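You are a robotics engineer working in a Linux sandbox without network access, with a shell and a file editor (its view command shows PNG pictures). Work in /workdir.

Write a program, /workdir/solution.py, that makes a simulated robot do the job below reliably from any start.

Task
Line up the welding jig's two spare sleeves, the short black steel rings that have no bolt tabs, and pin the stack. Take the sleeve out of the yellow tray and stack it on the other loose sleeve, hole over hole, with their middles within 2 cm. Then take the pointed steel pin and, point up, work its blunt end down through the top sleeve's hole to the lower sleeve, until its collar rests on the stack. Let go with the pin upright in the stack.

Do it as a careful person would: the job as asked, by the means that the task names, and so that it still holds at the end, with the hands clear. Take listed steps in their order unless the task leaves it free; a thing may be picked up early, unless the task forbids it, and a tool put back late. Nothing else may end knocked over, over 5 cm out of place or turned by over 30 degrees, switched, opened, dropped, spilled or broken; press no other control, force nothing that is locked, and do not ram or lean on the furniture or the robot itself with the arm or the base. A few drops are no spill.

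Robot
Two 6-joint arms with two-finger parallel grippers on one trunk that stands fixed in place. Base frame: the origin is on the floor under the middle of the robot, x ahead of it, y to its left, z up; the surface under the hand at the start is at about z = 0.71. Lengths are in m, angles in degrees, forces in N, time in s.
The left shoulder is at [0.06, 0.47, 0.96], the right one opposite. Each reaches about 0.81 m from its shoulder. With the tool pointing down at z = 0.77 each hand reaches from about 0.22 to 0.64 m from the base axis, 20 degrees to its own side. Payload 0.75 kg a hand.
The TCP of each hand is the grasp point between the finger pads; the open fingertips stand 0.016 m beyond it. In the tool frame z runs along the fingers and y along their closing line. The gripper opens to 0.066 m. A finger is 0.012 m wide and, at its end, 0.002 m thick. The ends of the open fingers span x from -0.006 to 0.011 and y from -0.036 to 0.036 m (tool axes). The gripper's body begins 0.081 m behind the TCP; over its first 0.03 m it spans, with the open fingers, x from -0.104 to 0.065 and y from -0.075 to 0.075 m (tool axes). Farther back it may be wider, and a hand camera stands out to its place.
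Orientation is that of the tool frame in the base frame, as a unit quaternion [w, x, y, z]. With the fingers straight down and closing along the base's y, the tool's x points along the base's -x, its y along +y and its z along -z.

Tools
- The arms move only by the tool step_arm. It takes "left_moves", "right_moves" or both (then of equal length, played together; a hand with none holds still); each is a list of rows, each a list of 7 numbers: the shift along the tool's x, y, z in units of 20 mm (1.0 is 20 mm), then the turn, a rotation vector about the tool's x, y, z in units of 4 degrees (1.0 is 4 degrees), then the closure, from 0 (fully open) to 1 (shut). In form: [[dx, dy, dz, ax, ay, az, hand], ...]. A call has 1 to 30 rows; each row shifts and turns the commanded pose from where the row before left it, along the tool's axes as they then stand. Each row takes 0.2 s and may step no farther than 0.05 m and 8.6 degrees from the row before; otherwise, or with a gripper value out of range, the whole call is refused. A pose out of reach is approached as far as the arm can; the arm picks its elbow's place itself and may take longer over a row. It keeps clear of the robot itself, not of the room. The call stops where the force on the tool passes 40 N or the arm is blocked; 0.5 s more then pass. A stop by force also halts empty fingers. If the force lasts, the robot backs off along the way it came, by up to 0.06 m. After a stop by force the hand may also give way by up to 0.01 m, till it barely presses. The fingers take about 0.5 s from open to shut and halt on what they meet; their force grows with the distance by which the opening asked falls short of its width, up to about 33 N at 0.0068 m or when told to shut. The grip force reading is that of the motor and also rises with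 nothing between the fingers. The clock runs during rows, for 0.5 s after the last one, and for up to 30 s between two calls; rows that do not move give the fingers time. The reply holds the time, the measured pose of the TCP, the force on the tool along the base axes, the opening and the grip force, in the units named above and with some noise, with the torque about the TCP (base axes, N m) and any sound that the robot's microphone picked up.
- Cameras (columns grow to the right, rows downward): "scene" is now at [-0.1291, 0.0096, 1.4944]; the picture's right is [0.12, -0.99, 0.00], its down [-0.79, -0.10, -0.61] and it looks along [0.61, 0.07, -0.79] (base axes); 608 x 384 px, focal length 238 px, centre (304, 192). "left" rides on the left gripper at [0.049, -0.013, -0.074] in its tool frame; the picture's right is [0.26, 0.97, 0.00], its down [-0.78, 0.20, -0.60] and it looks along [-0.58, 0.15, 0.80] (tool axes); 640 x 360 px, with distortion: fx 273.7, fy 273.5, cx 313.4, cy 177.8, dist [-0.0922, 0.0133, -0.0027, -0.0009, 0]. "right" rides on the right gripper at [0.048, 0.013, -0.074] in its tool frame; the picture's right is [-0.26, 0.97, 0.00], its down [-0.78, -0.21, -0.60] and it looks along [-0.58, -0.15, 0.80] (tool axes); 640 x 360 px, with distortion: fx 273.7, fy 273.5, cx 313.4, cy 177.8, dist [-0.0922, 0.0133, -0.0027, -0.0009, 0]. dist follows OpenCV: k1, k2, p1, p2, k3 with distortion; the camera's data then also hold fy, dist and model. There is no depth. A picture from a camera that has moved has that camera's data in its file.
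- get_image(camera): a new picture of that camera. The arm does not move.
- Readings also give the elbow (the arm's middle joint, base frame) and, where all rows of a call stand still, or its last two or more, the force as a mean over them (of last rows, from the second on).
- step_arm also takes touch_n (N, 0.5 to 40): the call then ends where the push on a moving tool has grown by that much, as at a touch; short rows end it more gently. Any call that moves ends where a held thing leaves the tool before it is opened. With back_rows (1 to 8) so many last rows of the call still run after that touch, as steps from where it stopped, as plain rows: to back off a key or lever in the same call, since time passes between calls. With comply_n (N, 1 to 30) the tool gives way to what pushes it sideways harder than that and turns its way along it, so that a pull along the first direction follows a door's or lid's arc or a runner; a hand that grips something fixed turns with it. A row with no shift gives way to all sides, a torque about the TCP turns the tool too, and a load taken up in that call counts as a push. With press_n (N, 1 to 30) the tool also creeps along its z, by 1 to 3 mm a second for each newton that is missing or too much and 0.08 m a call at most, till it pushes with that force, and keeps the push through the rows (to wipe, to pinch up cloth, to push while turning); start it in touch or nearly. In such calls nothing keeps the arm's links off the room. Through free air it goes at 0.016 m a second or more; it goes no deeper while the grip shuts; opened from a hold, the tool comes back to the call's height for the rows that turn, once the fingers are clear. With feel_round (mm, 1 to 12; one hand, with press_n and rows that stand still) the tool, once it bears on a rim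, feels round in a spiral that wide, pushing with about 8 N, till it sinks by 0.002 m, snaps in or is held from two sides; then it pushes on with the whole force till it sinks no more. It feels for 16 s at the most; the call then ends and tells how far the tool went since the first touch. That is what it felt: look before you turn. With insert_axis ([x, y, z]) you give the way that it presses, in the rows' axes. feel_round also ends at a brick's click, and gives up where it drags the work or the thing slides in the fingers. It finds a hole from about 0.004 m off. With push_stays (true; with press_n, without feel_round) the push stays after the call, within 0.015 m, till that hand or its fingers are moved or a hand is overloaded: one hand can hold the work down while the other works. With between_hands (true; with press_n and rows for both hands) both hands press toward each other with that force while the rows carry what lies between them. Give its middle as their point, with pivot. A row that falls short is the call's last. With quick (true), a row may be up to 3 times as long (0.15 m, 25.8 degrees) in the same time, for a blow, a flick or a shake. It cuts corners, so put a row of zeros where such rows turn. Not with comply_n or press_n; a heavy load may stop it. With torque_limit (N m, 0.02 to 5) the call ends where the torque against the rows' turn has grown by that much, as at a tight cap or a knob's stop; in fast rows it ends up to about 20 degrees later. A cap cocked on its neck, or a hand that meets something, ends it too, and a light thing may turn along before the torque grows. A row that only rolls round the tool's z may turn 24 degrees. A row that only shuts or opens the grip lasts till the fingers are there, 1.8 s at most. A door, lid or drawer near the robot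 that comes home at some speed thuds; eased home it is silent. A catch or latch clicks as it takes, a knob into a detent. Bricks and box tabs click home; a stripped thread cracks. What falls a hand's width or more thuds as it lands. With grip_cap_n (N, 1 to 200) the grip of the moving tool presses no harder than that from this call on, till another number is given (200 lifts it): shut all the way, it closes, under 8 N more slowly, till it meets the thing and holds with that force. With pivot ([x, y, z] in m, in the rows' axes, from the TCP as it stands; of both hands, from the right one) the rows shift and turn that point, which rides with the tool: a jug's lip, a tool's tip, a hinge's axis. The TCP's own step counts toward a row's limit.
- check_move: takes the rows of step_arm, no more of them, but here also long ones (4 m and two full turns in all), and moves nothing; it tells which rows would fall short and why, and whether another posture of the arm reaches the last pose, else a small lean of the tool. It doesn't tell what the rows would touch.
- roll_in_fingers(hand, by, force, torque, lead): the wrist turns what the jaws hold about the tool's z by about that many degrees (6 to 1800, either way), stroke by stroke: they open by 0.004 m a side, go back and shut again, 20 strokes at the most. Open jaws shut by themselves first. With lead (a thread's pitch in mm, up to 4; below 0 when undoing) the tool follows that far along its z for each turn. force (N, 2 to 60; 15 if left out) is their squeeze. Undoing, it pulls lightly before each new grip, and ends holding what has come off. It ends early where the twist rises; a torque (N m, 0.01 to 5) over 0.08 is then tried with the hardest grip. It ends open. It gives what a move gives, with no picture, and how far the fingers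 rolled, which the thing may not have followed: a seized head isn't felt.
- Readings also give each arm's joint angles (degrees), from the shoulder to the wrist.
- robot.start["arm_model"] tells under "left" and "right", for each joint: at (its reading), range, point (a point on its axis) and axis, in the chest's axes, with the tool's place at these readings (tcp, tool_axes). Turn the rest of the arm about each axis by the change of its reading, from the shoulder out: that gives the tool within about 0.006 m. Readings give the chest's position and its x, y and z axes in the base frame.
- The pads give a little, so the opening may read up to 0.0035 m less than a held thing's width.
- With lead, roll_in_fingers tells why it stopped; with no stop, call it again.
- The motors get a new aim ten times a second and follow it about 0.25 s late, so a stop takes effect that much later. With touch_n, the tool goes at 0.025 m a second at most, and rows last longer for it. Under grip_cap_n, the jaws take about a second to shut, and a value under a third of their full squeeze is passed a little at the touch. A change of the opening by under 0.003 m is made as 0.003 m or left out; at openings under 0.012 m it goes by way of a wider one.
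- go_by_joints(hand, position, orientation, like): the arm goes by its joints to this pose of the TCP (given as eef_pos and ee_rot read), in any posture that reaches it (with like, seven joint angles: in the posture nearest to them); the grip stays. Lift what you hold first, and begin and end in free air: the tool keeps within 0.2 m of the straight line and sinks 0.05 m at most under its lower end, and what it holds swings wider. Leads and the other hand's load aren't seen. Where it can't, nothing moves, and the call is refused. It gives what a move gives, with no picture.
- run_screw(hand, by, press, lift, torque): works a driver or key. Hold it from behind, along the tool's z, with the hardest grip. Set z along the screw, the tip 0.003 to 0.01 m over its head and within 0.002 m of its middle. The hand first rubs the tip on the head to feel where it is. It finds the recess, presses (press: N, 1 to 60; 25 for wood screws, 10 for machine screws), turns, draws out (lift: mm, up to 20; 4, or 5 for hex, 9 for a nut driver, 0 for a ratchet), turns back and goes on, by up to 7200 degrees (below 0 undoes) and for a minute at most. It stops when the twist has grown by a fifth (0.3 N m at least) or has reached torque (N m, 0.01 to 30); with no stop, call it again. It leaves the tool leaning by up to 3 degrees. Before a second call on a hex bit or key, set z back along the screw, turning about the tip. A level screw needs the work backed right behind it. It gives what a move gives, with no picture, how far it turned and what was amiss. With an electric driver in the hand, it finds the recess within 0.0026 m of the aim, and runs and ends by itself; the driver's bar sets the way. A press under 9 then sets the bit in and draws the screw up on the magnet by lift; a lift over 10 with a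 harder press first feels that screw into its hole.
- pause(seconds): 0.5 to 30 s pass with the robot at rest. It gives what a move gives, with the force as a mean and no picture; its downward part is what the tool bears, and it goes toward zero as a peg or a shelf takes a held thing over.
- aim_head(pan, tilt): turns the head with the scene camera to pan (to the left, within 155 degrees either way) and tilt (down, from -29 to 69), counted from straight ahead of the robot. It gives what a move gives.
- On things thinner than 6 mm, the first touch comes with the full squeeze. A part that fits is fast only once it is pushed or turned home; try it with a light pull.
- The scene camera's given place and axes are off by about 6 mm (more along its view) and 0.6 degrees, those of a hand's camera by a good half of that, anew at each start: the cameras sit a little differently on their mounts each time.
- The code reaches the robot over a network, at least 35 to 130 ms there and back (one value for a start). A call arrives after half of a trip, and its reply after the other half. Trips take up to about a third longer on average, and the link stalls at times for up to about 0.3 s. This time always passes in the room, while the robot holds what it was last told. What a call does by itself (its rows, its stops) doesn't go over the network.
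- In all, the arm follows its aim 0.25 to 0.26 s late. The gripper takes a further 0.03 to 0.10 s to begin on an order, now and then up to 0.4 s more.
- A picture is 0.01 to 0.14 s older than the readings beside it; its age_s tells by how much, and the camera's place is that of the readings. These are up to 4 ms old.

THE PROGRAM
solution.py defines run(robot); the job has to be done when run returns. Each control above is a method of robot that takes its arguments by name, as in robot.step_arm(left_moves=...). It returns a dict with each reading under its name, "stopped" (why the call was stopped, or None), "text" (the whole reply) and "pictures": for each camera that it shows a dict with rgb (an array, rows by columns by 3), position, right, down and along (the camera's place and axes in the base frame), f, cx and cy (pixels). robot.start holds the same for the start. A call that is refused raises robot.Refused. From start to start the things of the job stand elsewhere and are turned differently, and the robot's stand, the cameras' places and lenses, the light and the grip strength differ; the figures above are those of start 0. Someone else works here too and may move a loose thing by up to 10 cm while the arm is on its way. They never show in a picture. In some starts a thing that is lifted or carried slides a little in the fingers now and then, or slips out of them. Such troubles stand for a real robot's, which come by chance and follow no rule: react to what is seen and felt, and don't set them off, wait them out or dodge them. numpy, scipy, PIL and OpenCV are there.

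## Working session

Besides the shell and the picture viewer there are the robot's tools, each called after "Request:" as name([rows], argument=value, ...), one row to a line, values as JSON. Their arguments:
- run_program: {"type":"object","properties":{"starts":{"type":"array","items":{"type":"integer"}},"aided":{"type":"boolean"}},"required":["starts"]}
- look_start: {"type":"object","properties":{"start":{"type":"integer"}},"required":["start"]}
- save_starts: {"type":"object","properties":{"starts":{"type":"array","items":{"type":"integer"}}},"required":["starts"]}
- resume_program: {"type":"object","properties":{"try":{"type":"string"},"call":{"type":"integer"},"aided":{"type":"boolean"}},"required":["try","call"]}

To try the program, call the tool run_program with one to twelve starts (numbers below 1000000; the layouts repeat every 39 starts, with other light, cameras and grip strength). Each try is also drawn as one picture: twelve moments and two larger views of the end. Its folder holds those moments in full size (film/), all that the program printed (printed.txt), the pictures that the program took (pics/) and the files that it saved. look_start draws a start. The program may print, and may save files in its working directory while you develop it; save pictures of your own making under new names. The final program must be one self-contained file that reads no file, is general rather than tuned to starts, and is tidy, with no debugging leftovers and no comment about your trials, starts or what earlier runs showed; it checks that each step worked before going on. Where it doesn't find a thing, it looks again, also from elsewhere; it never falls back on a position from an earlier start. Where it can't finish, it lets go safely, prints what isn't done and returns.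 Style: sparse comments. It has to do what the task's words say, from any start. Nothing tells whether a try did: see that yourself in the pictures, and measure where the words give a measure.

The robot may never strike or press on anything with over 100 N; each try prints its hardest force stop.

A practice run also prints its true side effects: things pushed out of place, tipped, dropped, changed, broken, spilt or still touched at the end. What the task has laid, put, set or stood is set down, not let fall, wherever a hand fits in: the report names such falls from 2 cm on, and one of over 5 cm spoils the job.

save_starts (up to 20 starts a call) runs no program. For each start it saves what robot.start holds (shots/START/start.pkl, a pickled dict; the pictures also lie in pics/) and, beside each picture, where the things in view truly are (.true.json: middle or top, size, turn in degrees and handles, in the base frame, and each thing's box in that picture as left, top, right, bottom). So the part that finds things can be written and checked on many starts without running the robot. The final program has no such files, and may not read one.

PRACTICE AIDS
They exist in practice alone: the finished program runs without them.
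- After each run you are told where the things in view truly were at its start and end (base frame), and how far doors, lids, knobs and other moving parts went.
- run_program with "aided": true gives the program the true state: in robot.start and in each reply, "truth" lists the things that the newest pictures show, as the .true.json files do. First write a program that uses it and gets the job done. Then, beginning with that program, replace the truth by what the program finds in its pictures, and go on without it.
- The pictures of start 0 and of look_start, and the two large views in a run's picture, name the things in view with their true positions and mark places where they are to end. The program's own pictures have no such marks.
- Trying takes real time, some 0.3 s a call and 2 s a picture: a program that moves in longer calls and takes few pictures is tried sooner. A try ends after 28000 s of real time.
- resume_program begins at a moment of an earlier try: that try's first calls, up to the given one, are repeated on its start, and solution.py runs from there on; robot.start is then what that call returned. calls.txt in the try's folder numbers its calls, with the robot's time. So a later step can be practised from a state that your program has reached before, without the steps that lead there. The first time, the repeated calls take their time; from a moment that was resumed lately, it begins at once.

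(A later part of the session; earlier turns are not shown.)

```bash
cd /workdir && cat src/d_job.py
```

```text
# Poses (x, y, z, heading, lean) of the left tool that sweep the bench and vary every wrist joint.
SWEEP = [(0.38, 0.17, 0.91, 0, -25), (0.36, 0.15, 0.94, 10, -30), (0.42, 0.14, 0.91, -35, 30),
         (0.41, 0.14, 0.88, -60, -10), (0.24, 0.01, 0.88, -10, -15), (0.29, 0.03, 0.90, -110, -20),
         (0.37, 0.04, 0.88, -115, -15), (0.36, -0.03, 0.87, -120, 30), (0.37, 0.08, 0.87, -105, 30),
         (0.38, 0.31, 0.88, -150, -25), (0.39, 0.34, 0.91, -145, -25), (0.33, 0.27, 0.89, -110, -20)]
SLEEVE_GRIP, PIN_GRIP = 0.017, 0.0525


def pad_at(point, axes):
    return frame(point - axes @ PAD, axes)


def hold_for(part, lean):
    """A hold is a part's pose in the tool frame; this one comes of gripping it, standing, with this lean."""
    return inverse(pad_at(UP * (PIN_GRIP if part.shape is PIN else SLEEVE_GRIP), leaning(0, lean)))


def lean_of(hold):
    """The lean of the tool at which a part, so held, is upright."""
    return np.arctan2(-hold[0, 2], -hold[2, 2])


def width_of(part, hold):
    return 0.018 if part.shape is PIN else SLEEVE_HEIGHT if abs(hold[1, 2]) > 0.7 else 2 * SLEEVE_RADIUS


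def standing(hold, foot, heading):
    """The tool's pose that stands a part, so held, upright on a point."""
    axes = leaning(heading, lean_of(hold))
    axes = rot(turn_between(axes @ hold[:3, 2], UP)) @ axes
    return frame(foot - axes @ hold[:3, 3], axes)


def clearance(tool, points, opening=OPENING):
    """About the least distance from the hand to the points, negative if they are inside it."""
    local = np.c_[apply(inverse(tool), points), np.ones(len(points))]
    local[:, 1] = np.abs(local[:, 1])
    pieces = ((local - [0, opening / 2, 0, 0], FINGER_FACES), (local, PALM_FACES), (local, BODY_FACES))
    return min((where @ faces.T).max(axis=1).min() for where, faces in pieces)


def rests(part, ring, height, play):
    """Whether a part stands with its foot at this height of a ring, on its axis to within the play."""
    return (not part.holder and part.upright and level_distance(part.foot, ring.foot) < play
            and abs(part.foot[2] - ring.at(height)[2]) < 0.006)


class Job:
    def __init__(self, robot):
        self.hand, self.idle = Hand(robot, "left"), Hand(robot, "right")
        self.upper = self.lower = self.pin = self.held = self.view = self.tray = self.home = None
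        self.bushes, self.lost, self.overview = [], [], []

    def things(self, *without):
        parts = (self.pin, self.upper, self.lower, *self.bushes)
        return [part for part in parts if part and part not in without and part not in self.lost]

    def obstacles(self, *without):
        return np.vstack([self.tray] + [part.points()[::4] for part in self.things(self.held, *without)])

    # Looking

    def sweep(self):
        hand, views = self.hand, []
        hand.rise(TABLE + 0.15)
        self.idle.rise(TABLE + 0.15)
        self.idle.go(frame((0.3, 0.4 * self.idle.mirror, 1.0), leaning(0, 0)))
        for x, y, z, heading, lean in SWEEP:
            hand.go(frame((x, y * hand.mirror, z), leaning(heading * DEG * hand.mirror, lean * DEG)))
            views.append(hand.look())
        if not hand.calibrated and not hand.calibrate(views):
            raise Trouble("the hand's camera could not be calibrated")
        return views

    def look_around(self, point):
        hand, views = self.hand, []
        for turn, back in ((0, 0.13), (50, 0.1), (100, 0.08), (-60, 0.1), (-110, 0.08), (-20, 0.05)):
            heading = hand.bearing(point) + turn * DEG * hand.mirror
            place = [*point[:2] - back * np.array([np.cos(heading), np.sin(heading)]), TABLE + 0.14]
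            poses = [frame(place, leaning(heading, lean * DEG)) for lean in (-10, 0, 12, 24, 36)]
            pose = next((pose for pose in poses if hand.accepts([pose], 0.012)), None)
            if pose is not None:
                self.travel(pose)
                views.append(hand.look())
        return views

    def survey(self):
        """Find the sleeves, the pin and the tray; pictures from farther out are added if the sweep is not enough."""
        views = self.overview = self.sweep()
        for closer in ((0.42, -0.1), (0.55, 0.15), (0.35, 0.2), None):
            rings = find_rings(views)
            pins = [pin for _, pins in rings for pin in pins]
            parts = [ring for ring, _ in rings] + pins
            plain = [ring for ring, pins in rings if not pins and not has_tabs(ring, views, parts)]
            inside = [ring for ring in plain if in_tray(ring, views, parts)]
            outside = [ring for ring in plain if ring not in inside]
            if pins and inside and outside:
                break
            if closer is None:
                raise Trouble("the sleeves and the pin were not all found")
            views += self.look_around(np.array(closer))
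        self.tray = find_tray(views, inside[0].foot)
        self.upper, self.lower, self.pin, self.home = inside[0], outside[0], pins[0], outside[0].foot
        self.bushes = [ring for ring, _ in rings if ring not in (self.upper, self.lower)]

    def search(self, part):
        """Look for a part around the place where it was last seen, and then all over the bench."""
        views = self.look_around(part.middle)
        for span in (0.2, 0.4):
            views = views + self.sweep() if span > 0.2 else views
            for guess in sightings(part.shape, views, part.middle, span, self.things())[:2]:
                close = self.look_around(guess.middle) if norm(guess.middle - part.middle) > 0.03 else views
                found = sightings(part.shape, close, guess.middle, 0.06, self.things())
                if found and found[0].match > 0.65:
                    part.local, part.sunk = found[0].local, found[0].sunk
                    self.lost.remove(part)
                    if part is self.upper and part.sunk and level_distance(part.foot, self.lower.foot) > 0.025:
                        self.lower.local = frame(part.foot - SLEEVE_HEIGHT * UP)
                    return
        raise Trouble("a part was not found again")

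    def track(self, part, view, reach):
        """Measure a part on the bench afresh; it has to be close to where it was."""
        others = [other for other in self.things(part, *self.bushes)
                  if other.holder or other.foot[2] > part.foot[2] + (-0.02 if other.shape is PIN else 0.02)]
        fitted, shown = copy(part), part.share_shown(view, others)
        if shown < 0.08:
            return
        along, tilt = 0.005, 3 * DEG
        if part.upright:
            fitted.local = turn_about(part.foot, turn_between(part.axis, UP)) @ part.local
            along, tilt = 0.003 if shown > 0.6 else 0.0002, (1.0 if part.shape is PIN else 0.1) * DEG
        if fitted.fit([view], 0.01, along, tilt, reach, others) < 0.55:
            self.lost.append(part)
            raise Trouble("a part is not where it was")
        part.local = fitted.local

    def track_held(self, view, *behind):
        """Measure how the held part sits in the fingers; it may have slid down in them."""
        part, best = self.held, None
        for slide, reach in ((0, 5), (0, 12), (0.006, 12), (0.012, 12), (0.018, 12), (0.006, 30)):
            fitted = copy(part)
            fitted.local = frame(-slide * view.tool[2, :3]) @ part.local
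            fitted.fit([view], 0.003, 0.005, (1 if part.sunk else 4) * DEG, reach, behind)
            if best is None or fitted.match > best.match + 0.05:
                best = fitted
            if best.match > 0.85:
                break
        if best.match < 0.55:
            raise BadHold("the held part is not where it was in the fingers")
        if not behind or norm_max(best.points() - part.points()) > 0.0007:
            part.local = best.local
        self.view = view

    def inspect(self, *parts):
        view = self.hand.look()
        for part in parts:
            self.track(part, view, 8)

    # Planning

    def strain(self, pose, obstacles, width):
        """How awkward it is to come to a pose along the fingers and to rise from it; None if it can't be done."""
        hand, poses = self.hand, [pose, backed(pose, 0.035), backed(pose, 0.07), raised(pose, 0.06)]
        room = min(apply(pose, BODY)[:, 2].min() - TABLE, *(clearance(p, obstacles, width + 0.014) for p in poses))
        stretch = max(norm(backed(p, hand.wrist_length)[:3, 3] - hand.shoulder) for p in poses)
        if room < -0.003 or stretch > hand.REACH:
            return None
        joints = [hand.solve(p) for p in poses[:1] + poses[2:]]
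        if any(q is None or q[4] < 13 * DEG for q in joints):
            return None
        return ((joints[0][5] / (50 * DEG)) ** 2 + (max(28 * DEG - min(q[4] for q in joints), 0) / (10 * DEG)) ** 2
                + (max(stretch - 0.555, 0) / 0.012) ** 2 + (max(0.02 - room, 0) / 0.006) ** 2)

    def allowed(self, pose):
        return self.hand.accepts([raised(backed(pose, 0.07), 0.08), backed(pose, 0.07), pose, raised(pose, 0.06)], 0.012)

    def postures(self, part, hold, foot, toward):
        """Headings from which a part, so held, can be stood on a point, with their costs, best first."""
        obstacles, found = self.obstacles(part), []
        obstacles = obstacles[np.linalg.norm((obstacles - foot)[:, :2], axis=1) > 0.021]
        for heading in self.hand.bearing(foot) + np.arange(-180, 180, 10) * DEG:
            cost = self.strain(standing(hold, foot, heading), obstacles, width_of(part, hold))
            if cost is not None:
                found.append((cost + (0 if toward is None else (wrap(heading - toward) / (25 * DEG)) ** 2), heading))
        return sorted(found)

    def plan(self, part, holds, feet, toward=None):
        """The best of these holds for standing a part on all the points, and a heading for the first point."""
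        options = [(hold, [self.postures(part, hold, foot, toward) for foot in feet]) for hold in holds]
        while options := [option for option in options if all(option[1])]:
            hold, lists = min(options, key=lambda option: sum(found[0][0] for found in option[1])
                              + ((lean_of(option[0]) - 20 * DEG) / (10 * DEG)) ** 2)
            for foot, found in zip(feet, lists):
                if not self.allowed(standing(hold, foot, found[0][1])):
                    found.pop(0)
                    break
            else:
                return hold, lists[0][0][1]
        raise BadHold("no posture of the arm reaches the place")

    def righting_grip(self, part):
        """The tool's pose for the grip that brings a fallen part closest to upright."""
        on_head, obstacles, options = part.axis[2] < -0.9, self.obstacles(part), []
        point = part.at(PIN_GRIP) if part.shape is PIN else part.middle
        point[2] = max(point[2], part.points()[:, 2].min() + 0.015)
        turns = range(0, 360, 15 if on_head else 180 if part.shape is PIN else 90)
        for turn, lean in product(turns, (-42, -36, -30, -15, 0, 15, 30, 36, 42, 48)):
            pose = pad_at(point, leaning(np.arctan2(part.axis[1], part.axis[0]) + turn * DEG, lean * DEG))
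            hold = inverse(pose) @ part.pose
            cost, angle = self.strain(pose, obstacles, width_of(part, hold)), np.arccos(-hold[2, 2]) / DEG - 90 * on_head
            if cost is not None and (angle < 61 or not on_head):
                options.append((cost + (((angle - 44) / 6) ** 2 if angle < 61 else 40), len(options), pose))
        for _, _, pose in sorted(options):
            if self.allowed(pose):
                return pose
        raise Trouble("the fallen part cannot be gripped")

    def vantage(self, ring, pose):
        """A pose close to this one from which the camera sees the ring past the held part."""
        hand, view, options = self.hand, copy(self.view), []
        aside = unit(pose[:3, 1] * [1, 1, 0])
        for back, side in product(np.arange(0, 0.061, 0.02), np.arange(-0.08, 0.081, 0.02)):
            shifted = frame(side * aside - back * np.cross(aside, UP)) @ pose
            view.pose = shifted @ hand.mount
            options.append((ring.share_shown(view, [self.held]) - 2 * np.hypot(back, side), shifted))
        for _, shifted in sorted(options, key=lambda option: -option[0]):
            if clearance(shifted, self.obstacles()) > 0.02 and hand.accepts([raised(shifted, 0.05), shifted]):
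                return shifted
        raise BadHold("the ring cannot be seen past the held part")

    def travel(self, goal):
        """Go to a pose on the lowest way that clears everything."""
        hand, blind = self.hand, self.lost or self.tray is None
        obstacles = np.array([TABLE * UP]) if self.tray is None else self.obstacles()
        load = apply(self.held.local, np.vstack(self.held.pieces())[::4]) if self.held else FINGERTIP[None]
        for level in TABLE + np.arange(0.14 if blind else 0.07, 0.29, 0.015):
            poses = [raised(pose, max(level - pose[2, 3], 0)) for pose in (hand.pose, goal)]
            ends = [hand.solve(pose) for pose in poses]
            if any(joints is None for joints in ends):
                continue
            way = [hand.forward(joints) for joints in np.linspace(*ends, 24)]
            carried = np.vstack([apply(pose, load) for pose in way])
            if (carried[:, 2].min() > TABLE + 0.05 and cdist(carried, obstacles).min() > 0.016
                    and min(clearance(pose, obstacles) for pose in way) > 0.015 and hand.accepts(poses + [goal])):
                hand.move(poses[0])
                hand.go(poses[1], goal, pace=0.02 if self.held else 0.03)
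                return
        raise Trouble("there is no clear way")

    # Handling

    def grasp(self, part, pose):
        """Grip a part with the tool in this pose, following it by eye, and lift it clear."""
        hand, hold = self.hand, inverse(pose) @ part.pose
        self.travel(backed(pose, 0.07))
        hand.grip(width_of(part, hold) + 0.016)
        for distance, reach, tolerance in ((0.03, 20, LOOSE), (0.0, 8, SNUG), (0.0, 8, SNUG)):
            self.track(part, hand.look(), reach)
            hand.move(backed(part.pose @ inverse(hold), distance), PAD, tolerance)
        hand.grip(0)
        part.hand_over(hand)
        self.held = part
        if abs(hand.gap - width_of(part, hold)) > 0.004:
            self.let_go()
            raise Trouble("the grip missed")
        depth, part.sunk = SLEEVE_HEIGHT * (part.sunk == COLLAR_TOP), 0.0
        self.hoist(part.foot[2] + depth + 0.012)

    def take(self, part, *destinations):
        """Pick a standing part up with a hold that also serves at its destination."""
        hold, heading = self.plan(part, [hold_for(part, lean * DEG) for lean in range(14, 55, 4)], [part.foot, *destinations])
        self.grasp(part, standing(hold, part.foot, heading))

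    def hoist(self, level):
        """Raise the held part straight up till its foot is seen to be at this level."""
        hand, part = self.hand, self.held
        for _ in range(3):
            hand.lift(part.local[:3, 3], level - part.foot[2])
            self.track_held(hand.look())
            if part.foot[2] > level - 0.004:
                return
        raise Trouble("the part does not come up")

    def line_up(self, ring):
        """Bring the held part just over a ring, axis on axis; returns the tool's heading."""
        hand, part = self.hand, self.held
        heading = self.plan(part, [part.local], [ring.at(SLEEVE_HEIGHT)])[1]
        self.travel(self.vantage(ring, standing(part.local, ring.at(SLEEVE_HEIGHT + 0.035), heading)))
        for gap, reach, tolerance in ((0.016, 20, LOOSE), (0.006, 10, SNUG), (None, 6, None)):
            view = hand.look()
            self.track_held(view, *([ring] if part.shape is SLEEVE else []))
            self.track(ring, view, reach)
            if gap:
                hand.move(standing(part.local, ring.at(SLEEVE_HEIGHT + gap), heading), part.local[:3, 3], tolerance)
        return heading

    def seat(self, point, heading, sunk):
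        """Lower the held part till it is felt and seen to rest with its foot on a point, and let go."""
        hand, part = self.hand, self.held
        for _ in range(2):
            if hand.sink(standing(part.local, point, heading), part.local[:3, 3], 0.006) < -0.006:
                break
            part.sunk = sunk
            self.track_held(hand.look())
            if abs(part.foot[2] - point[2]) < 0.004:
                return self.let_go()
        part.sunk = 0.0
        raise Trouble("the part did not come to rest on its seat")

    def let_go(self):
        hand = self.hand
        self.held.hand_over(None)
        self.held = None
        hand.grip(OPENING)
        hand.move(backed(hand.pose, 0.04))

    def put_aside(self, spot=None):
        """Set the held part on the bench: upright if the hold allows it, else lying with its foot outward."""
        hand, part = self.hand, self.held
        if spot is None:
            spot = free_spot(self.overview, self.obstacles(), hand.shoulder, part.foot)
        hold, toward, lean = part.local, None, lean_of(part.local)
        limit = 61 * DEG if part.shape is PIN else 42 * DEG
        if abs(lean) > limit or abs(hold[1, 2]) > 0.7:
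            if abs(hold[1, 2]) > 0.7:
                lean = 10 * DEG
            elif abs(lean) > 63 * DEG:
                lean -= np.sign(lean) * 90 * DEG
            axes = leaning(0, np.clip(lean, -40 * DEG, 44 * DEG))
            points, axis = apply(hold, np.vstack(part.pieces())) @ axes.T, axes @ hold[:3, 2]
            hold = frame(np.r_[points[:, :2].mean(axis=0), points[:, 2].min()] @ axes, axes.T)
            toward = hand.bearing(spot) - np.arctan2(-axis[1], -axis[0]) if axis[2] < 0.7 else None
        heading = self.plan(part, [hold], [spot], toward)[1]
        self.travel(standing(hold, spot + 0.03 * UP, heading))
        hand.sink(standing(hold, spot, heading), hold[:3, 3], 0.02)
        self.lost.append(part)
        self.let_go()

    # The job

    def stack(self):
        if not self.held:
            self.take(self.upper, self.lower.at(SLEEVE_HEIGHT))
        heading = self.line_up(self.lower)
        self.seat(self.lower.at(SLEEVE_HEIGHT), heading, SEAM)
        self.inspect(self.upper, self.lower)

    def insert(self):
        pin, upper, lower = self.pin, self.upper, self.lower
        if not self.held:
            self.take(pin, upper.at(SLEEVE_HEIGHT))
        heading = self.line_up(upper)
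        if self.hand.sink(standing(pin.local, upper.at(SLEEVE_HEIGHT), heading), pin.local[:3, 3], 0.008) > -0.007:
            raise Trouble("the pin missed the hole")
        self.seat(upper.foot * UP + lower.foot * [1, 1, 0], heading, COLLAR_TOP)
        self.inspect(pin, upper, lower)

    def stacked(self):
        return self.pin and rests(self.upper, self.lower, SLEEVE_HEIGHT, 0.007 if self.pin_in_upper() else 0.004)

    def pin_in_upper(self):
        return rests(self.pin, self.upper, 0, 0.005)

    def advance(self):
        """Take the next step; True once the job is done."""
        fallen = [part for part in self.things(self.held, *self.bushes) if not part.upright]
        if self.pin is None:
            self.survey()
        elif self.lost:
            self.search(self.lost[0])
        elif self.held and (fallen or not self.stacked() and self.held is not self.upper
                            or abs(lean_of(self.held.local)) > 60 * DEG):
            self.put_aside()
        elif fallen:
            self.grasp(fallen[-1], self.righting_grip(fallen[-1]))
            self.put_aside()
        elif self.stacked():
            return self.pin_in_upper() or self.insert()
        elif self.pin_in_upper():
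            self.take(self.pin)
        else:
            self.stack()

    def recover(self, trouble):
        """Bring the hand into the clear after a step that failed."""
        hand, part = self.hand, self.held
        if part and hand.gap < 0.006:
            part.hand_over(None)
            self.held = None
            self.lost.append(part)
            hand.grip(OPENING)
        elif part:
            hand.lift(part.local[:3, 3], TABLE + 0.075 - part.foot[2])
            if isinstance(trouble, BadHold):
                self.put_aside()


def run(robot):
    job, trouble = Job(robot), None
    for _ in range(24):
        try:
            if trouble:
                trouble, last = None, trouble
                job.recover(last)
            elif job.advance():
                break
        except (Trouble, robot.Refused) as error:
            print(error)
            trouble = error
    job.hand.rise(TABLE + 0.17)
```

```bash
cd /workdir && cat shim.py devhooks.py && cat t29.py && cat exp7.py && cat res.py off.py t15.py && ls runs
```

```text
# ---- dev shim ----
import pickle as _pk, time as _time, traceback as _tb, sys as _sys, types as _types, os as _os
np.set_printoptions(suppress=True, linewidth=220, precision=2)
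_LOG, _MOV = [], []
_look, _run, _send = Hand.look, run, Hand.send
_N = {"calls": 0, "all": 0}
class _Proxy:
    def __init__(self, robot): self._r, self.start, self.Refused = robot, robot.start, robot.Refused
    def __getattr__(self, name):
        f = getattr(self._r, name)
        def g(*a, **k):
            _N["all"] += 1
            _N["last"] = f(*a, **k)
            return _N["last"]
        return g
def _mod():
    m = _types.ModuleType("solmod"); _sys.modules["solmod"] = m
    for k, v in list(globals().items()):
        if isinstance(v, type) and k in ("Hand", "Job", "Part", "View"): v.__module__ = "solmod"; setattr(m, k, v)
class _P(_pk.Pickler):
    def persistent_id(self, o): return "PIN" if o is PIN else "SLEEVE" if o is SLEEVE else "robot" if isinstance(o, _Proxy) else None
class _U(_pk.Unpickler):
    def persistent_load(self, k): return {"PIN": PIN, "SLEEVE": SLEEVE, "robot": _N["robot"]}[k]
def checkpoint(job, name):
    _mod(); _P(open(f"ck_{name}.pkl", "wb")).dump((job, _N["all"], _N["start"])); print("checkpoint", name, "call", _N["all"])
def restore(path):
    _mod(); job, _N["all"], _N["start"] = _U(open("/workdir/runs/" + path, "rb")).load(); return job
def _dev_look(self):
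    d = self.robot.get_image(camera=self.side)
    v = View(d["pictures"][self.side], self)
    v.index = len(_LOG)
    _LOG.append(dict(side=self.side, pic=d["pictures"][self.side], joints=self.joints.copy(), gap=self.gap, truth=d.get("truth"),
                     bias=self.bias.copy(), mount=self.mount.copy(), where=_sys._getframe(1).f_code.co_name, fits=[]))
    return v
Hand.look = _dev_look
_fit = Part.fit
def _dev_fit(self, views, *a, **k):
    m = _fit(self, views, *a, **k)
    if len(views) <= 3:
        for v in views:
            if hasattr(v, "index") and v.index < len(_LOG):
                _LOG[v.index]["fits"].append(("pin" if self.shape is PIN else "sleeve", self.local.copy(), self.holder is not None, m, id(self)))
    return m
Part.fit = _dev_fit
exec(open("/workdir/devhooks.py").read())
def run(robot):
    _N["robot"], _N["start"] = _Proxy(robot), robot.start
    try:
        globals().get("experiment", _run)(_N["robot"])
    except Exception:
        print(_tb.format_exc())
    finally:
        _pk.dump((_N["start"], _LOG), open("log.pkl", "wb")); _pk.dump(_MOV, open("mov.pkl", "wb"))
def _wrap(cls, name, after=None, before=None):
    if not hasattr(cls, name): return
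    f = getattr(cls, name)
    def g(self, *a, **k):
        if before: before(self, *a, **k)
        try: r = f(self, *a, **k)
        except Trouble as t:
            _say("  !", name, t, "view", len(_LOG) - 1, "call", _N["all"]); raise
        if after: after(self, r, *a, **k)
        return r
    setattr(cls, name, g)
_F = open("dev.txt", "w")
def _say(*a): print(*a, file=_F, flush=True)
def _nm(j, p): return "pin" if p is j.pin else "upper" if p is j.upper else "lower" if p is j.lower else "?"
def _send2(self, path):
    _N["calls"] += 1
    try: _send(self, path)
    finally: _MOV.append((self.side, self.command.copy(), self.joints.copy(), len(path), "", self.gap, len(_LOG)))
    if _N["last"]["stopped"] or "sound" in _N["last"]["text"] or "heard" in _N["last"]["text"]: _say("TEXT", [l for l in _N["last"]["text"].splitlines() if "ound" in l or "heard" in l])
Hand.send = _send2
def _m(view): return _LOG[view.index]["fits"][-1][3] if _LOG[view.index]["fits"] else -1
def _mh(view): return [round(f[3], 2) for f in _LOG[view.index]["fits"] if f[2]]
def _tr(j, r, part, view, reach):
    s = ""
    if j.held: s = "rel %s" % ((j.held.foot - part.at(.03)) * 1e3)
    _say("  v%d %s %s m %.2f %s" % (view.index, _nm(j, part), (part.foot * 1e3).round(1), _m(view), s))
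_wrap(Job, "track", _tr)
def _th(j, r, view, *b):
    l = j.held.local
    _say("  v%d held %s ax %s m %s gap %.4f z %.1f" % (view.index, (l[:3, 3] * 1e3).round(1), np.degrees([np.arctan2(-l[0, 2], -l[2, 2]), l[1, 2]]).round(1), _mh(view), j.hand.gap, j.held.foot[2] * 1e3))
_wrap(Job, "track_held", _th)
_wrap(Job, "plan", lambda j, r, *a: _say("plan", np.degrees(lean_of(r[0])).round(1), np.degrees(r[1]).round(1)))
def _sb(h, *a): _N["c0"] = _N["calls"]
def _er(h, goal, point): return h.error(goal, point) * np.repeat([1e3, 57.3], 3)
_wrap(Hand, "move", lambda h, r, goal, point=PAD, tol=LOOSE: _say("    move", _N["calls"] - _N["c0"], _er(h, goal, point)) if tol is SNUG or _N["calls"] - _N["c0"] > 4 else None, _sb)
_wrap(Hand, "sink", lambda h, r, goal, point, d: _say("    sink", _N["calls"] - _N["c0"], _er(h, goal, point), "lag %.2f %.2f" % (np.degrees(h.lag), np.degrees(h.free_lag))), _sb)
_wrap(Hand, "lift", lambda h, r, *a: _say("    lift", _N["calls"] - _N["c0"]), _sb)
_wrap(Hand, "grip", lambda h, r, o: _say("    grip", o, h.gap))
_wrap(Hand, "calibrate", lambda h, r, v: _say("cal", r, np.degrees(h.bias)))
_wrap(Job, "survey", lambda j, r: _say("survey", [(_nm(j, p), (p.foot * 1e3).round().tolist()) for p in j.things()]))
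_wrap(Job, "search", lambda j, r, p: _say("search", _nm(j, p), (p.middle * 1e3).round(), p.axis, p.sunk, "view", len(_LOG) - 1))
_wrap(Job, "righting_grip", lambda j, r, p: _say("righting", _nm(j, p), "z", r[:3, 2], "x", r[:3, 0], "hold lean %.0f" % np.degrees(lean_of(inverse(r) @ p.pose))))
_wrap(Job, "put_aside", None, lambda j, *a: _say("put_aside", _nm(j, j.held)))
_sg = sightings
def sightings(*a):
    r = _sg(*a); _say("  sightings", len(a[1]), [(round(p.match, 2), (p.middle * 1e3).round().tolist(), p.axis.round(1).tolist()) for p in r[:3]]); return r
_fs = free_spot
def free_spot(*a):
    r = _fs(*a); _say("  spot", r); return r
def _adv(j):
    _N["adv"] = _N.get("adv", 0) + 1
    _mod(); _P(open("ck_%d.pkl" % _N["all"], "wb")).dump((j, _N["all"], _N["start"])); _say("== advance, call", _N["all"])
_wrap(Job, "advance", None, _adv)
_wrap(Job, "recover", None, lambda j, t: _say("== recover, call", _N["all"])); _wrap(Job, "travel")
# offline regression of survey + plans
from off import *
import multiprocessing as mp
def one(d):
    st,H,V=load(d); h=H['left']; e=V[-1].e
    if len(V)<13: return d
    h.bias,h.mount=e['bias'],e['mount']; V=V[:12]
    for v in V: v.refresh()
    r=types.SimpleNamespace(start=st,check_move=lambda **k:{'text':'every row is in reach'})
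    j=Job(r); j.hand=h; h.robot=r; j.sweep=lambda:list(V); j.look_around=lambda p:[]
    t=time.time()
    try: j.survey()
    except Trouble as x: return d+' '+str(x)
    s='%s %.1fs '%(d[5:],time.time()-t)+str([(p.foot*1e3).round()[:2].astype(int).tolist() for p in j.things()]); t=time.time()
    for part,dest in ((j.upper,j.lower.at(.03)),(j.pin,j.lower.at(.06))):
        try:
            hd,hg=j.plan(part,[hold_for(part,a*DEG) for a in range(14,55,4)],[part.foot,dest])
            s+=' | %.0f %.0f room %.0f'%(np.degrees(lean_of(hd)),np.degrees(hg),1e3*clearance(standing(hd,part.foot,hg),j.obstacles(part),.054 if part is j.upper else .032))
        except Trouble: s+=' | none'
    return s+' %.1fs spot %s'%(time.time()-t,free_spot(V,j.obstacles(),h.shoulder,j.upper.foot)[:2])
with mp.Pool(2) as P:
    for s in P.imap(one,sorted(sum((glob.glob('runs/%s*'%a) for a in sys.argv[1:]),[]))): print(s)
def _around(job, point):
    hand, views = job.hand, []
    for turn, back in ((0, 0.13), (-60, 0.1), (50, 0.1), (-110, 0.08), (100, 0.08)):
        heading = hand.bearing(point) + turn * DEG * hand.mirror
        place = [*point[:2] - back * np.array([np.cos(heading), np.sin(heading)]), TABLE + 0.14]
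        poses = [frame(place, leaning(heading, lean * DEG)) for lean in (-10, 0, 12, 24, 36)]
        pose = next((pose for pose in poses if hand.solve(pose) is not None and hand.accepts([pose])), None)
        if pose is not None:
            job.travel(pose)
            views.append(hand.look())
def experiment(robot):
    job = Job(robot); hand = job.hand
    job.idle.go(frame((0.3, 0.4 * job.idle.mirror, 1.0), leaning(0, 0)))
    job.survey()
    rng = np.random.default_rng(int(abs(job.lower.foot[1]) * 1e6))
    for part, a in ((job.pin, job.socket), (job.upper, job.upper)):
        try:
            spot = a.foot + (job.lower.foot - a.foot) * (0.5 if part is job.pin else rng.choice([0, 0.65]))
            job.take(part, spot)
            h = hand.bearing(spot) + rng.uniform(-1, 0.3)
            job.travel(standing(part.local, spot + 0.05 * UP, h))
            if part is job.upper:
                hand.go(frame(hand.pose[:3, 3], leaning(h, -25 * DEG)))
            part.hand_over(None); job.held = None; job.lost.append(part)
            hand.grip(OPENING)
            checkpoint(job, "drop_" + _nm(job, part))
            _around(job, part.foot)
            print(_nm(job, part), len(_LOG), [(t["name"], t["centre"], t["tilt"], t["yaw"]) for t in _LOG[-1]["truth"] if t["name"] in ("spare bush", "locating pin")])
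        except Trouble as t:
            print(t)
import sys,glob
for r in sys.argv[1:]:
    for d in sorted(glob.glob(f'/workdir/runs/{r}*')):
        print('#####',d.split('/')[-1]); print(open(d+'/dev.txt').read(), open(d+'/printed.txt').read())
import pickle,types,sys,glob,time
exec(''.join(open(f).read() for f in sorted(glob.glob('/workdir/src/[a-x]_*.py'))))
from mont import mont
np.set_printoptions(suppress=True,linewidth=220,precision=2)
def replay(run,side='left',idx=1):
    data=pickle.load(open(run+'/log.pkl','rb')); start,L=data[0],data[idx]
    h=Hand(types.SimpleNamespace(start=start),side); V=[]
    for t,r,d in L: h.note(r); V.append(View(d['pictures'][side],h))
    return start,h,V
def overlay(view,parts,box=None,s=3,gamma=.6,others=None):
    im=view.rgb[:,:,::-1].copy(); im=(255*(im/255.)**gamma).astype(np.uint8)
    c,_=cv2.findContours(view.fingers,cv2.RETR_LIST,cv2.CHAIN_APPROX_NONE)
    im=cv2.resize(im,None,fx=s,fy=s,interpolation=cv2.INTER_CUBIC)
    cv2.drawContours(im,[k*s+s//2 for k in c],-1,(255,128,0),1)
    for k,p in enumerate(parts):
        o=p.outline(view,parts[:k] if others is None else others)
        if o is None: continue
        g,w=find_edges(view.grey,o[1],o[2],o[3],2.5)
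        for uv,gg,ww in zip(o[1],g,w): cv2.circle(im,tuple(np.round(((uv+.5)*s-.5)*8).astype(int)),8,(0,255,0) if abs(gg)<1 and ww>.1 else (0,0,255),-1,cv2.LINE_AA,3)
    if box: im=im[box[1]*s:box[3]*s,box[0]*s:box[2]*s]
    return im
def load(run,upto=None):
    start,L=pickle.load(open(run+'/log.pkl','rb')); H={s:Hand(types.SimpleNamespace(start=start),s) for s in('left','right')}; V=[]
    for e in L:
        h=H[e['side']]; h.joints,h.gap,h.bias,h.mount=e['joints'],e['gap'],e['bias'],e['mount']
        v=View(e['pic'],h); v.e=e; V.append(v)
    return start,H,V
def truth(st,name): return [np.array(t['centre']) for t in st['truth'] if t['name']==name]
def surveyed(run):
    import os
    st,H,V=load(run); h=H['left']; f=run+'/cal.pkl'; V=V[:12]
    if os.path.exists(f): h.bias,h.mount=pickle.load(open(f,'rb'))
    else:
        h.bias,h.mount=V[0].e['bias'],V[0].e['mount']; h.calibrate(V); pickle.dump((h.bias,h.mount),open(f,'wb'))
    for v in V: v.refresh()
    return st,h,V
import types as _t
_m=_t.ModuleType('solmod'); sys.modules['solmod']=_m
for _k in ('Hand','Job','Part','View'): setattr(_m,_k,globals()[_k])
class _U(pickle.Unpickler):
    def persistent_load(self,k): return {'PIN':PIN,'SLEEVE':SLEEVE,'robot':types.SimpleNamespace(check_move=lambda **k:{'text':'every row is in reach'})}[k]
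def ckpt(path): return _U(open('/workdir/runs/'+path,'rb')).load()[0]
from off import *
run=sys.argv[1]; st,H,V=load('runs/'+run); ims=[]
for i in map(int,sys.argv[2:]):
    v=V[i]; h=v.hand; parts=[]
    for name,local,held,m,_ in v.e['fits']:
        p=Part(PIN if name=='pin' else SLEEVE,local); p.holder=h if held else None; parts.append(p); print(i,name,held,round(m,2),local[:3,3]*1e3)
    h.joints,h.bias,h.mount=v.e['joints'],v.e['bias'],v.e['mount']
    ims.append(overlay(v,parts,s=2))
cv2.imwrite('v/a.png',np.vstack(ims))
002_start1
004_start0
005_start0
006_start0
006_start1
006_start3
007_start1
008_start13
009_start13
010_start13
010_start2
010_start23
010_start31
010_start32
010_start6
011_start1
012_start1
012_start3
013_start3
014_start1
015_start1
016_start1
017_start1
018_start1
018_start2
019_start1
020_start1
020_start13
020_start6
021_start0
021_start10
021_start19
021_start2
021_start30
021_start36
021_start4
021_start5
021_start6
021_start7
021_start8
021_start9
022_start19
023_start0
023_start11
023_start12
023_start14
023_start15
023_start16
023_start17
023_start19
023_start24
023_start28
023_start38
023_start6
024_start1
024_start13
024_start16
024_start20
024_start23
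024_start25
024_start3
024_start31
024_start33
024_start6
```

```bash
cd /workdir && cat src_bak1/d_job.py; cat t25.py
```

```text
# Poses (x, y, z, heading, lean) of the left tool that sweep the bench and vary every wrist joint.
SWEEP = [(0.38, 0.17, 0.91, 0, -25), (0.36, 0.15, 0.94, 10, -30), (0.42, 0.14, 0.91, -35, 30),
         (0.41, 0.14, 0.88, -60, -10), (0.24, 0.01, 0.88, -10, -15), (0.29, 0.03, 0.90, -110, -20),
         (0.37, 0.04, 0.88, -115, -15), (0.36, -0.03, 0.87, -120, 30), (0.37, 0.08, 0.87, -105, 30),
         (0.38, 0.31, 0.88, -150, -25), (0.39, 0.34, 0.91, -145, -25), (0.33, 0.27, 0.89, -110, -20)]
SLEEVE_GRIP, PIN_GRIP = 0.017, 0.0525


def hold(part, lean):
    """The pose in the tool frame of a standing part that is gripped with this lean."""
    axes = leaning(0, lean)
    return inverse(frame(UP * (PIN_GRIP if part.shape is PIN else SLEEVE_GRIP) - axes @ PAD, axes))


def lean_of(hold):
    return np.arctan2(-hold[0, 2], -hold[2, 2])


def standing(hold, foot, heading):
    """The tool's pose that stands a part, so held, upright on a point."""
    axes = leaning(heading, lean_of(hold))
    axes = rot(turn_between(axes @ hold[:3, 2], UP)) @ axes
    return frame(foot - axes @ hold[:3, 3], axes)


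def clearance(tool, points):
    """The least distance from the hand to the points."""
    local = apply(inverse(tool), points)[:, None]
    outside = np.maximum(np.maximum(HAND_BOXES[:, 0] - local, local - HAND_BOXES[:, 1]), 0)
    return np.linalg.norm(outside, axis=-1).min()


def rests(part, ring, height, play):
    """Whether a part's foot is at this height of a ring, on its axis to within the play."""
    return (not part.holder and level_distance(part.foot, ring.foot) < play
            and abs(part.foot[2] - ring.at(height)[2]) < 0.006 and part.axis[2] > 0.99)


class Job:
    def __init__(self, robot):
        self.hand, self.idle = Hand(robot, "left"), Hand(robot, "right")
        self.upper = self.lower = self.pin = self.held = self.socket = self.origin = self.view = None
        self.bushes, self.lost = [], []

    # Looking

    def survey(self):
        hand, views = self.hand, []
        for x, y, z, heading, lean in SWEEP:
            hand.go(frame((x, y * hand.mirror, z), leaning(heading * DEG * hand.mirror, lean * DEG)))
            views.append(hand.look())
        if not hand.calibrated and not hand.calibrate(views):
            raise Trouble("the hand's camera could not be calibrated")
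        rings = find_rings(views, (0.45, 0.05 * hand.mirror), 0.4)
        parts = rings + [ring.pin for ring in rings if ring.pin]
        plain = [ring for ring in rings if plainness(ring, views, parts) > 0.42]
        self.bushes = [ring for ring in rings if ring not in plain]
        self.upper = next((ring for ring in plain if in_tray(ring, views, parts)), None)
        self.lower = next((ring for ring in plain if not in_tray(ring, views, parts)), None)
        self.socket = next((ring for ring in rings if ring.pin), None)
        if None in (self.upper, self.lower, self.socket):
            raise Trouble("the sleeves and the pin were not all found")
        self.pin = self.socket.pin

    def search(self):
        """Look around the place where a part was last seen."""
        hand, part, views = self.hand, self.lost[0], []
        held = [self.held] if self.held else []
        for turn, back in ((0, 0.14), (-45, 0.1), (35, 0.1), (0, 0.03), (-70, 0.16)):
            heading = hand.bearing(part.foot) + turn * DEG * hand.mirror
            place = [*part.foot[:2] - back * np.array([np.cos(heading), np.sin(heading)]), TABLE + 0.13]
            poses = [frame(place, leaning(heading, lean * DEG)) for lean in (0, 12, 24, 36)]
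            pose = next((pose for pose in poses if hand.solve(pose) is not None and hand.accepts([pose])), None)
            if pose is None:
                continue
            self.travel(pose)
            views.append(hand.look())
            if len(views) < 2:
                continue
            rings = find_rings(views, part.foot, 0.16, held)
            known = [other for other in self.things() if other.shape is SLEEVE and not other.holder]
            for ring in rings:
                if all(norm(ring.foot - other.foot) > 0.03 for other in known) and plainness(ring, views, rings + held) > 0.42:
                    part.local, part.sunk = frame(ring.foot), ring.sunk
                    self.lost.remove(part)
                    return
        raise Trouble("a part was not found again")

    def things(self, *without):
        parts = (self.pin, self.upper, self.lower, *self.bushes)
        return [part for part in parts if part and part not in without and part not in self.lost]

    def track(self, part, view, reach):
        """Measure a standing part afresh; it has to be close to where it was."""
        others = [other for other in self.things(part, *self.bushes)
                  if other.holder or other.foot[2] > part.foot[2] + (-0.02 if other.shape is PIN else 0.02)]
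        fitted, shown = Part(part.shape, frame(part.foot), part.sunk), part.share_shown(view, others)
        if shown < 0.08:
            return
        along, tilt = 0.003 if shown > 0.6 else 0.0002, (1.0 if part.shape is PIN else 0.1) * DEG
        if fitted.fit([view], 0.01, along, tilt, reach, others) < 0.6:
            self.lost.append(part)
            raise Trouble("a part is not where it was")
        part.local = fitted.local

    def track_held(self, view, *behind):
        """Measure how the held part sits in the fingers; it may have slid down in them."""
        part, options = self.held, []
        down = -view.tool[2, :3]
        for slide, reach in ((0, 5), (0, 12), (0.006, 12), (0.012, 12), (0.018, 12), (0.006, 30)):
            fitted = copy(part)
            fitted.local = frame(down * slide) @ part.local
            fitted.fit([view], 0.003, 0.005, (1 if part.sunk else 4) * DEG, reach, behind)
            options.append(fitted)
            if fitted.match > 0.85:
                break
        best = max(options, key=lambda fitted: fitted.match)
        if best.match < 0.6:
            raise Trouble("the held part is not where it was in the fingers")
        if not behind or norm_max(best.points() - part.points()) > 0.0007:
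            part.local = best.local
        self.view = view

    # Planning

    def postures(self, hold, foot):
        """Headings from which a part, so held, can be stood on a point, with their costs, best first."""
        hand, obstacles, found = self.hand, self.obstacles(), []
        obstacles = obstacles[np.linalg.norm((obstacles - foot)[:, :2], axis=1) > 0.025]
        for turn in np.arange(-110, 61, 10) * DEG * hand.mirror:
            pose = standing(hold, foot, hand.bearing(foot) + turn)
            poses = [backed(pose, 0.07), raised(pose, 0.06), pose]
            stretch = max(norm(backed(p, hand.wrist_length)[:3, 3] - hand.shoulder) for p in poses)
            joints = [hand.solve(p) for p in poses]
            if any(q is None for q in joints) or stretch > hand.REACH:
                continue
            bend, room = min(q[4] for q in joints), min(clearance(p, obstacles) for p in poses)
            if bend > 13 * DEG and room > 0.008:
                cost = ((turn / (50 * DEG)) ** 2 + (max(28 * DEG - bend, 0) / (10 * DEG)) ** 2
                        + (max(stretch - 0.555, 0) / 0.012) ** 2 + (max(0.03 - room, 0) / 0.01) ** 2)
                found.append((cost, hand.bearing(foot) + turn))
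        return sorted(found)

    def plan(self, holds, feet):
        """The best of these holds for standing a part on all the points, and a heading for the first point."""
        options = [(hold, [self.postures(hold, foot) for foot in feet]) for hold in holds]
        while options := [option for option in options if all(option[1])]:
            hold, lists = min(options, key=lambda option: sum(found[0][0] for found in option[1])
                              + ((lean_of(option[0]) - 20 * DEG) / (10 * DEG)) ** 2)
            for foot, found in zip(feet, lists):
                pose = standing(hold, foot, found[0][1])
                if not self.hand.accepts([raised(backed(pose, 0.07), 0.08), backed(pose, 0.07), pose, raised(pose, 0.06)], 0.012):
                    found.pop(0)
                    break
            else:
                return hold, lists[0][0][1]
        raise OutOfReach("no posture of the arm reaches the place")

    def obstacles(self):
        return np.vstack([part.points()[::4] for part in self.things(self.held)])

    def travel(self, goal):
        """Go to a pose on the lowest way that clears everything."""
        hand, obstacles = self.hand, self.obstacles()
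        load = apply(self.held.local, np.vstack(self.held.pieces())[::4]) if self.held else FINGERTIP[None]
        for level in np.arange(0.78, 1.0, 0.015):
            poses = [raised(pose, max(level - pose[2, 3], 0)) for pose in (hand.pose, goal)]
            ends = [hand.solve(pose) for pose in poses]
            if any(joints is None for joints in ends):
                continue
            way = [hand.forward(joints) for joints in np.linspace(*ends, 16)]
            carried = np.vstack([apply(pose, load) for pose in way])
            if (carried[:, 2].min() > TABLE + 0.052 and cdist(carried, obstacles).min() > 0.018
                    and min(clearance(pose, obstacles) for pose in way) > 0.018 and hand.accepts(poses + [goal])):
                hand.move(poses[0])
                hand.go(poses[1], goal, pace=0.02 if self.held else 0.03)
                return
        raise Trouble("there is no clear way")

    # Handling

    def take(self, part, destination):
        """Pick a standing part up with a hold that also serves at its destination."""
        hand = self.hand
        holds = [hold(part, lean * DEG) for lean in range(14, 55 if part.shape is PIN else 43, 4)]
        chosen, heading = self.plan(holds, [part.foot, destination])
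        self.travel(backed(standing(chosen, part.foot, heading), 0.07))
        for distance, reach, tolerance in ((0.03, 20, LOOSE), (0.0, 8, SNUG), (0.0, 8, SNUG)):
            self.track(part, hand.look(), reach)
            hand.move(backed(standing(chosen, part.foot, heading), distance), PAD, tolerance)
        hand.grip(0)
        self.held, self.origin = part, part.foot
        part.hand_over(hand)
        if abs(hand.gap - (0.0165 if part.shape is PIN else 0.04)) > 0.003:
            self.let_go()
            raise Trouble("the grip missed")
        part.sunk = 0.0
        self.hoist(self.origin[2] + (0.04 if part.shape is PIN else 0.015))

    def hoist(self, level):
        """Raise the held part straight up till its foot is seen to be at this level."""
        hand, part = self.hand, self.held
        for _ in range(3):
            hand.lift(part.local[:3, 3], level - part.foot[2])
            self.track_held(hand.look())
            if part.foot[2] > level - 0.004:
                return
        raise Trouble("the part does not come up")

    def vantage(self, ring, pose):
        """A pose close to this one from which the camera sees the ring past the held part."""
        hand, view, options = self.hand, copy(self.view), []
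        aside = unit(pose[:3, 1] * [1, 1, 0])
        for back, side in np.mgrid[0:0.061:0.02, -0.08:0.081:0.02].reshape(2, -1).T:
            shifted = frame(side * aside - back * np.cross(aside, UP)) @ pose
            view.pose = shifted @ hand.mount
            options.append((ring.share_shown(view, [self.held]) - 2 * np.hypot(back, side), shifted))
        for _, shifted in sorted(options, key=lambda option: -option[0]):
            if clearance(shifted, self.obstacles()) > 0.02 and hand.accepts([raised(shifted, 0.05), shifted]):
                return shifted
        raise Trouble("the ring cannot be seen past the held part")

    def line_up(self, ring):
        """Bring the held part just over a ring, axis on axis; returns the tool's heading."""
        hand, part = self.hand, self.held
        heading = self.plan([part.local], [ring.at(SLEEVE_HEIGHT)])[1]
        self.travel(self.vantage(ring, standing(part.local, ring.at(SLEEVE_HEIGHT + 0.035), heading)))
        for gap, reach, tolerance in ((0.016, 20, LOOSE), (0.006, 10, SNUG), (None, 6, None)):
            view = hand.look()
            self.track_held(view, *([ring] if part.shape is SLEEVE else []))
            self.track(ring, view, reach)
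            if gap:
                hand.move(standing(part.local, ring.at(SLEEVE_HEIGHT + gap), heading), part.local[:3, 3], tolerance)
        return heading

    def set_down(self, seat, heading, sunk):
        """Lower the held part till it is felt and seen to rest on its seat, and let go."""
        hand, part = self.hand, self.held
        for _ in range(2):
            if hand.sink(standing(part.local, seat, heading), part.local[:3, 3], 0.006) < -0.006:
                break
            part.sunk = sunk
            self.track_held(hand.look())
            if abs(part.foot[2] - seat[2]) < 0.004:
                return self.let_go()
        part.sunk = 0.0
        raise Trouble("the part did not come to rest on its seat")

    def let_go(self):
        hand = self.hand
        self.held.hand_over(None)
        self.held = None
        hand.grip(OPENING)
        hand.move(backed(hand.pose, 0.04))

    def put_on_bench(self, seat):
        part = self.held
        heading = self.plan([part.local], [seat])[1]
        self.travel(standing(part.local, seat + 0.025 * UP, heading))
        self.track_held(self.hand.look())
        self.set_down(seat, heading, 0.0)

    def put_into(self, ring, base):
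        """Work the held pin down a ring's hole, and end on the axis of the base that the ring stands on."""
        pin, heading = self.held, self.line_up(ring)
        if self.hand.sink(standing(pin.local, ring.at(SLEEVE_HEIGHT), heading), pin.local[:3, 3], 0.008) > -0.007:
            raise Trouble("the pin missed the hole")
        self.set_down(ring.foot * UP + base.foot * [1, 1, 0], heading, COLLAR_TOP)

    def put_back(self):
        if self.held is self.pin:
            self.put_into(self.socket, self.socket)
        else:
            self.put_on_bench(self.origin)

    def inspect(self, *parts):
        view = self.hand.look()
        for part in parts:
            self.track(part, view, 8)

    # The job

    def stack(self):
        if not self.held:
            self.take(self.upper, self.lower.at(SLEEVE_HEIGHT))
        heading = self.line_up(self.lower)
        self.set_down(self.lower.at(SLEEVE_HEIGHT), heading, SEAM)
        self.inspect(self.upper, self.lower)

    def insert(self):
        if not self.held:
            self.take(self.pin, self.upper.at(SLEEVE_HEIGHT))
        self.put_into(self.upper, self.lower)
        self.inspect(self.pin, self.upper, self.lower)

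    def recover(self, trouble):
        """Free the hand after a step that failed."""
        hand, part = self.hand, self.held
        if part and hand.gap < 0.006:
            part.hand_over(None)
            self.held = None
            self.lost.append(part)
            hand.grip(OPENING)
        elif part and isinstance(trouble, OutOfReach):
            self.put_back()
        elif part:
            self.hoist(TABLE + 0.075)

    def advance(self):
        """Take the next step; True once the job is done."""
        if self.pin is None:
            self.survey()
        elif self.lost:
            self.search()
        elif not rests(self.upper, self.lower, SLEEVE_HEIGHT, 0.004):
            self.stack()
        elif not rests(self.pin, self.upper, 0, 0.004):
            self.insert()
        else:
            return True
        return False


def run(robot):
    job, trouble = Job(robot), None
    job.idle.go(frame((0.3, 0.4 * job.idle.mirror, 1.0), leaning(0, 0)))
    for _ in range(12):
        try:
            if trouble:
                trouble, last = None, trouble
                job.recover(last)
            elif job.advance():
                break
        except (Trouble, robot.Refused) as error:
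            print(error)
            trouble = error
    job.hand.go(raised(backed(job.hand.pose, 0.04), 0.06))
from off import *
import multiprocessing as mp
def one(a):
    run,name=a
    st,H,V=load('runs/024_start'+run); j=ckpt('024_start%s/ck_drop_%s.pkl'%(run,name))
    idx=[i for i,v in enumerate(V) if v.e['where']=='_around']
    k=[i for i in idx if i-1 not in idx]; b=k[0 if name=='pin' else 1]; e=b
    while e in idx: e+=1
    part=getattr(j,name); t=time.time()
    F=find_loose(part.shape,V[b:e],part.foot,.2,j.things())
    tr=[(x['centre'],x['tilt']) for v in V[b:e] for x in v.e['truth'] if x['name']==('locating pin' if name=='pin' else 'spare bush')]
    s='%s %s n=%d %.1fs truth %s\n'%(run,name,e-b,time.time()-t,sorted(set(map(str,tr))))
    for p in F[:1]+[p for p in F if norm(p.foot-F[0].foot)>.01][:2]:
        s+='    %.2f %s %s'%(p.match,(p.at(.04 if name=='pin' else .015)*1e3).round(),p.axis)
        if name!='pin':
            q=Part(SLEEVE,p.pose@frame(UP*.03,rot([np.pi,0,0]))); s+=' face %s %s'%(np.round(face_contrast(p,V[b:e]),2),np.round(face_contrast(q,V[b:e]),2))
        s+='\n'
    return s
with mp.Pool(2) as P:
    for s in P.imap(one,[(r,'pin') for r in '3 6 13 16 20 25 31 33'.split()]+[(r,'upper') for r in '3 6 20 25 33'.split()]): print(s,end='')
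```

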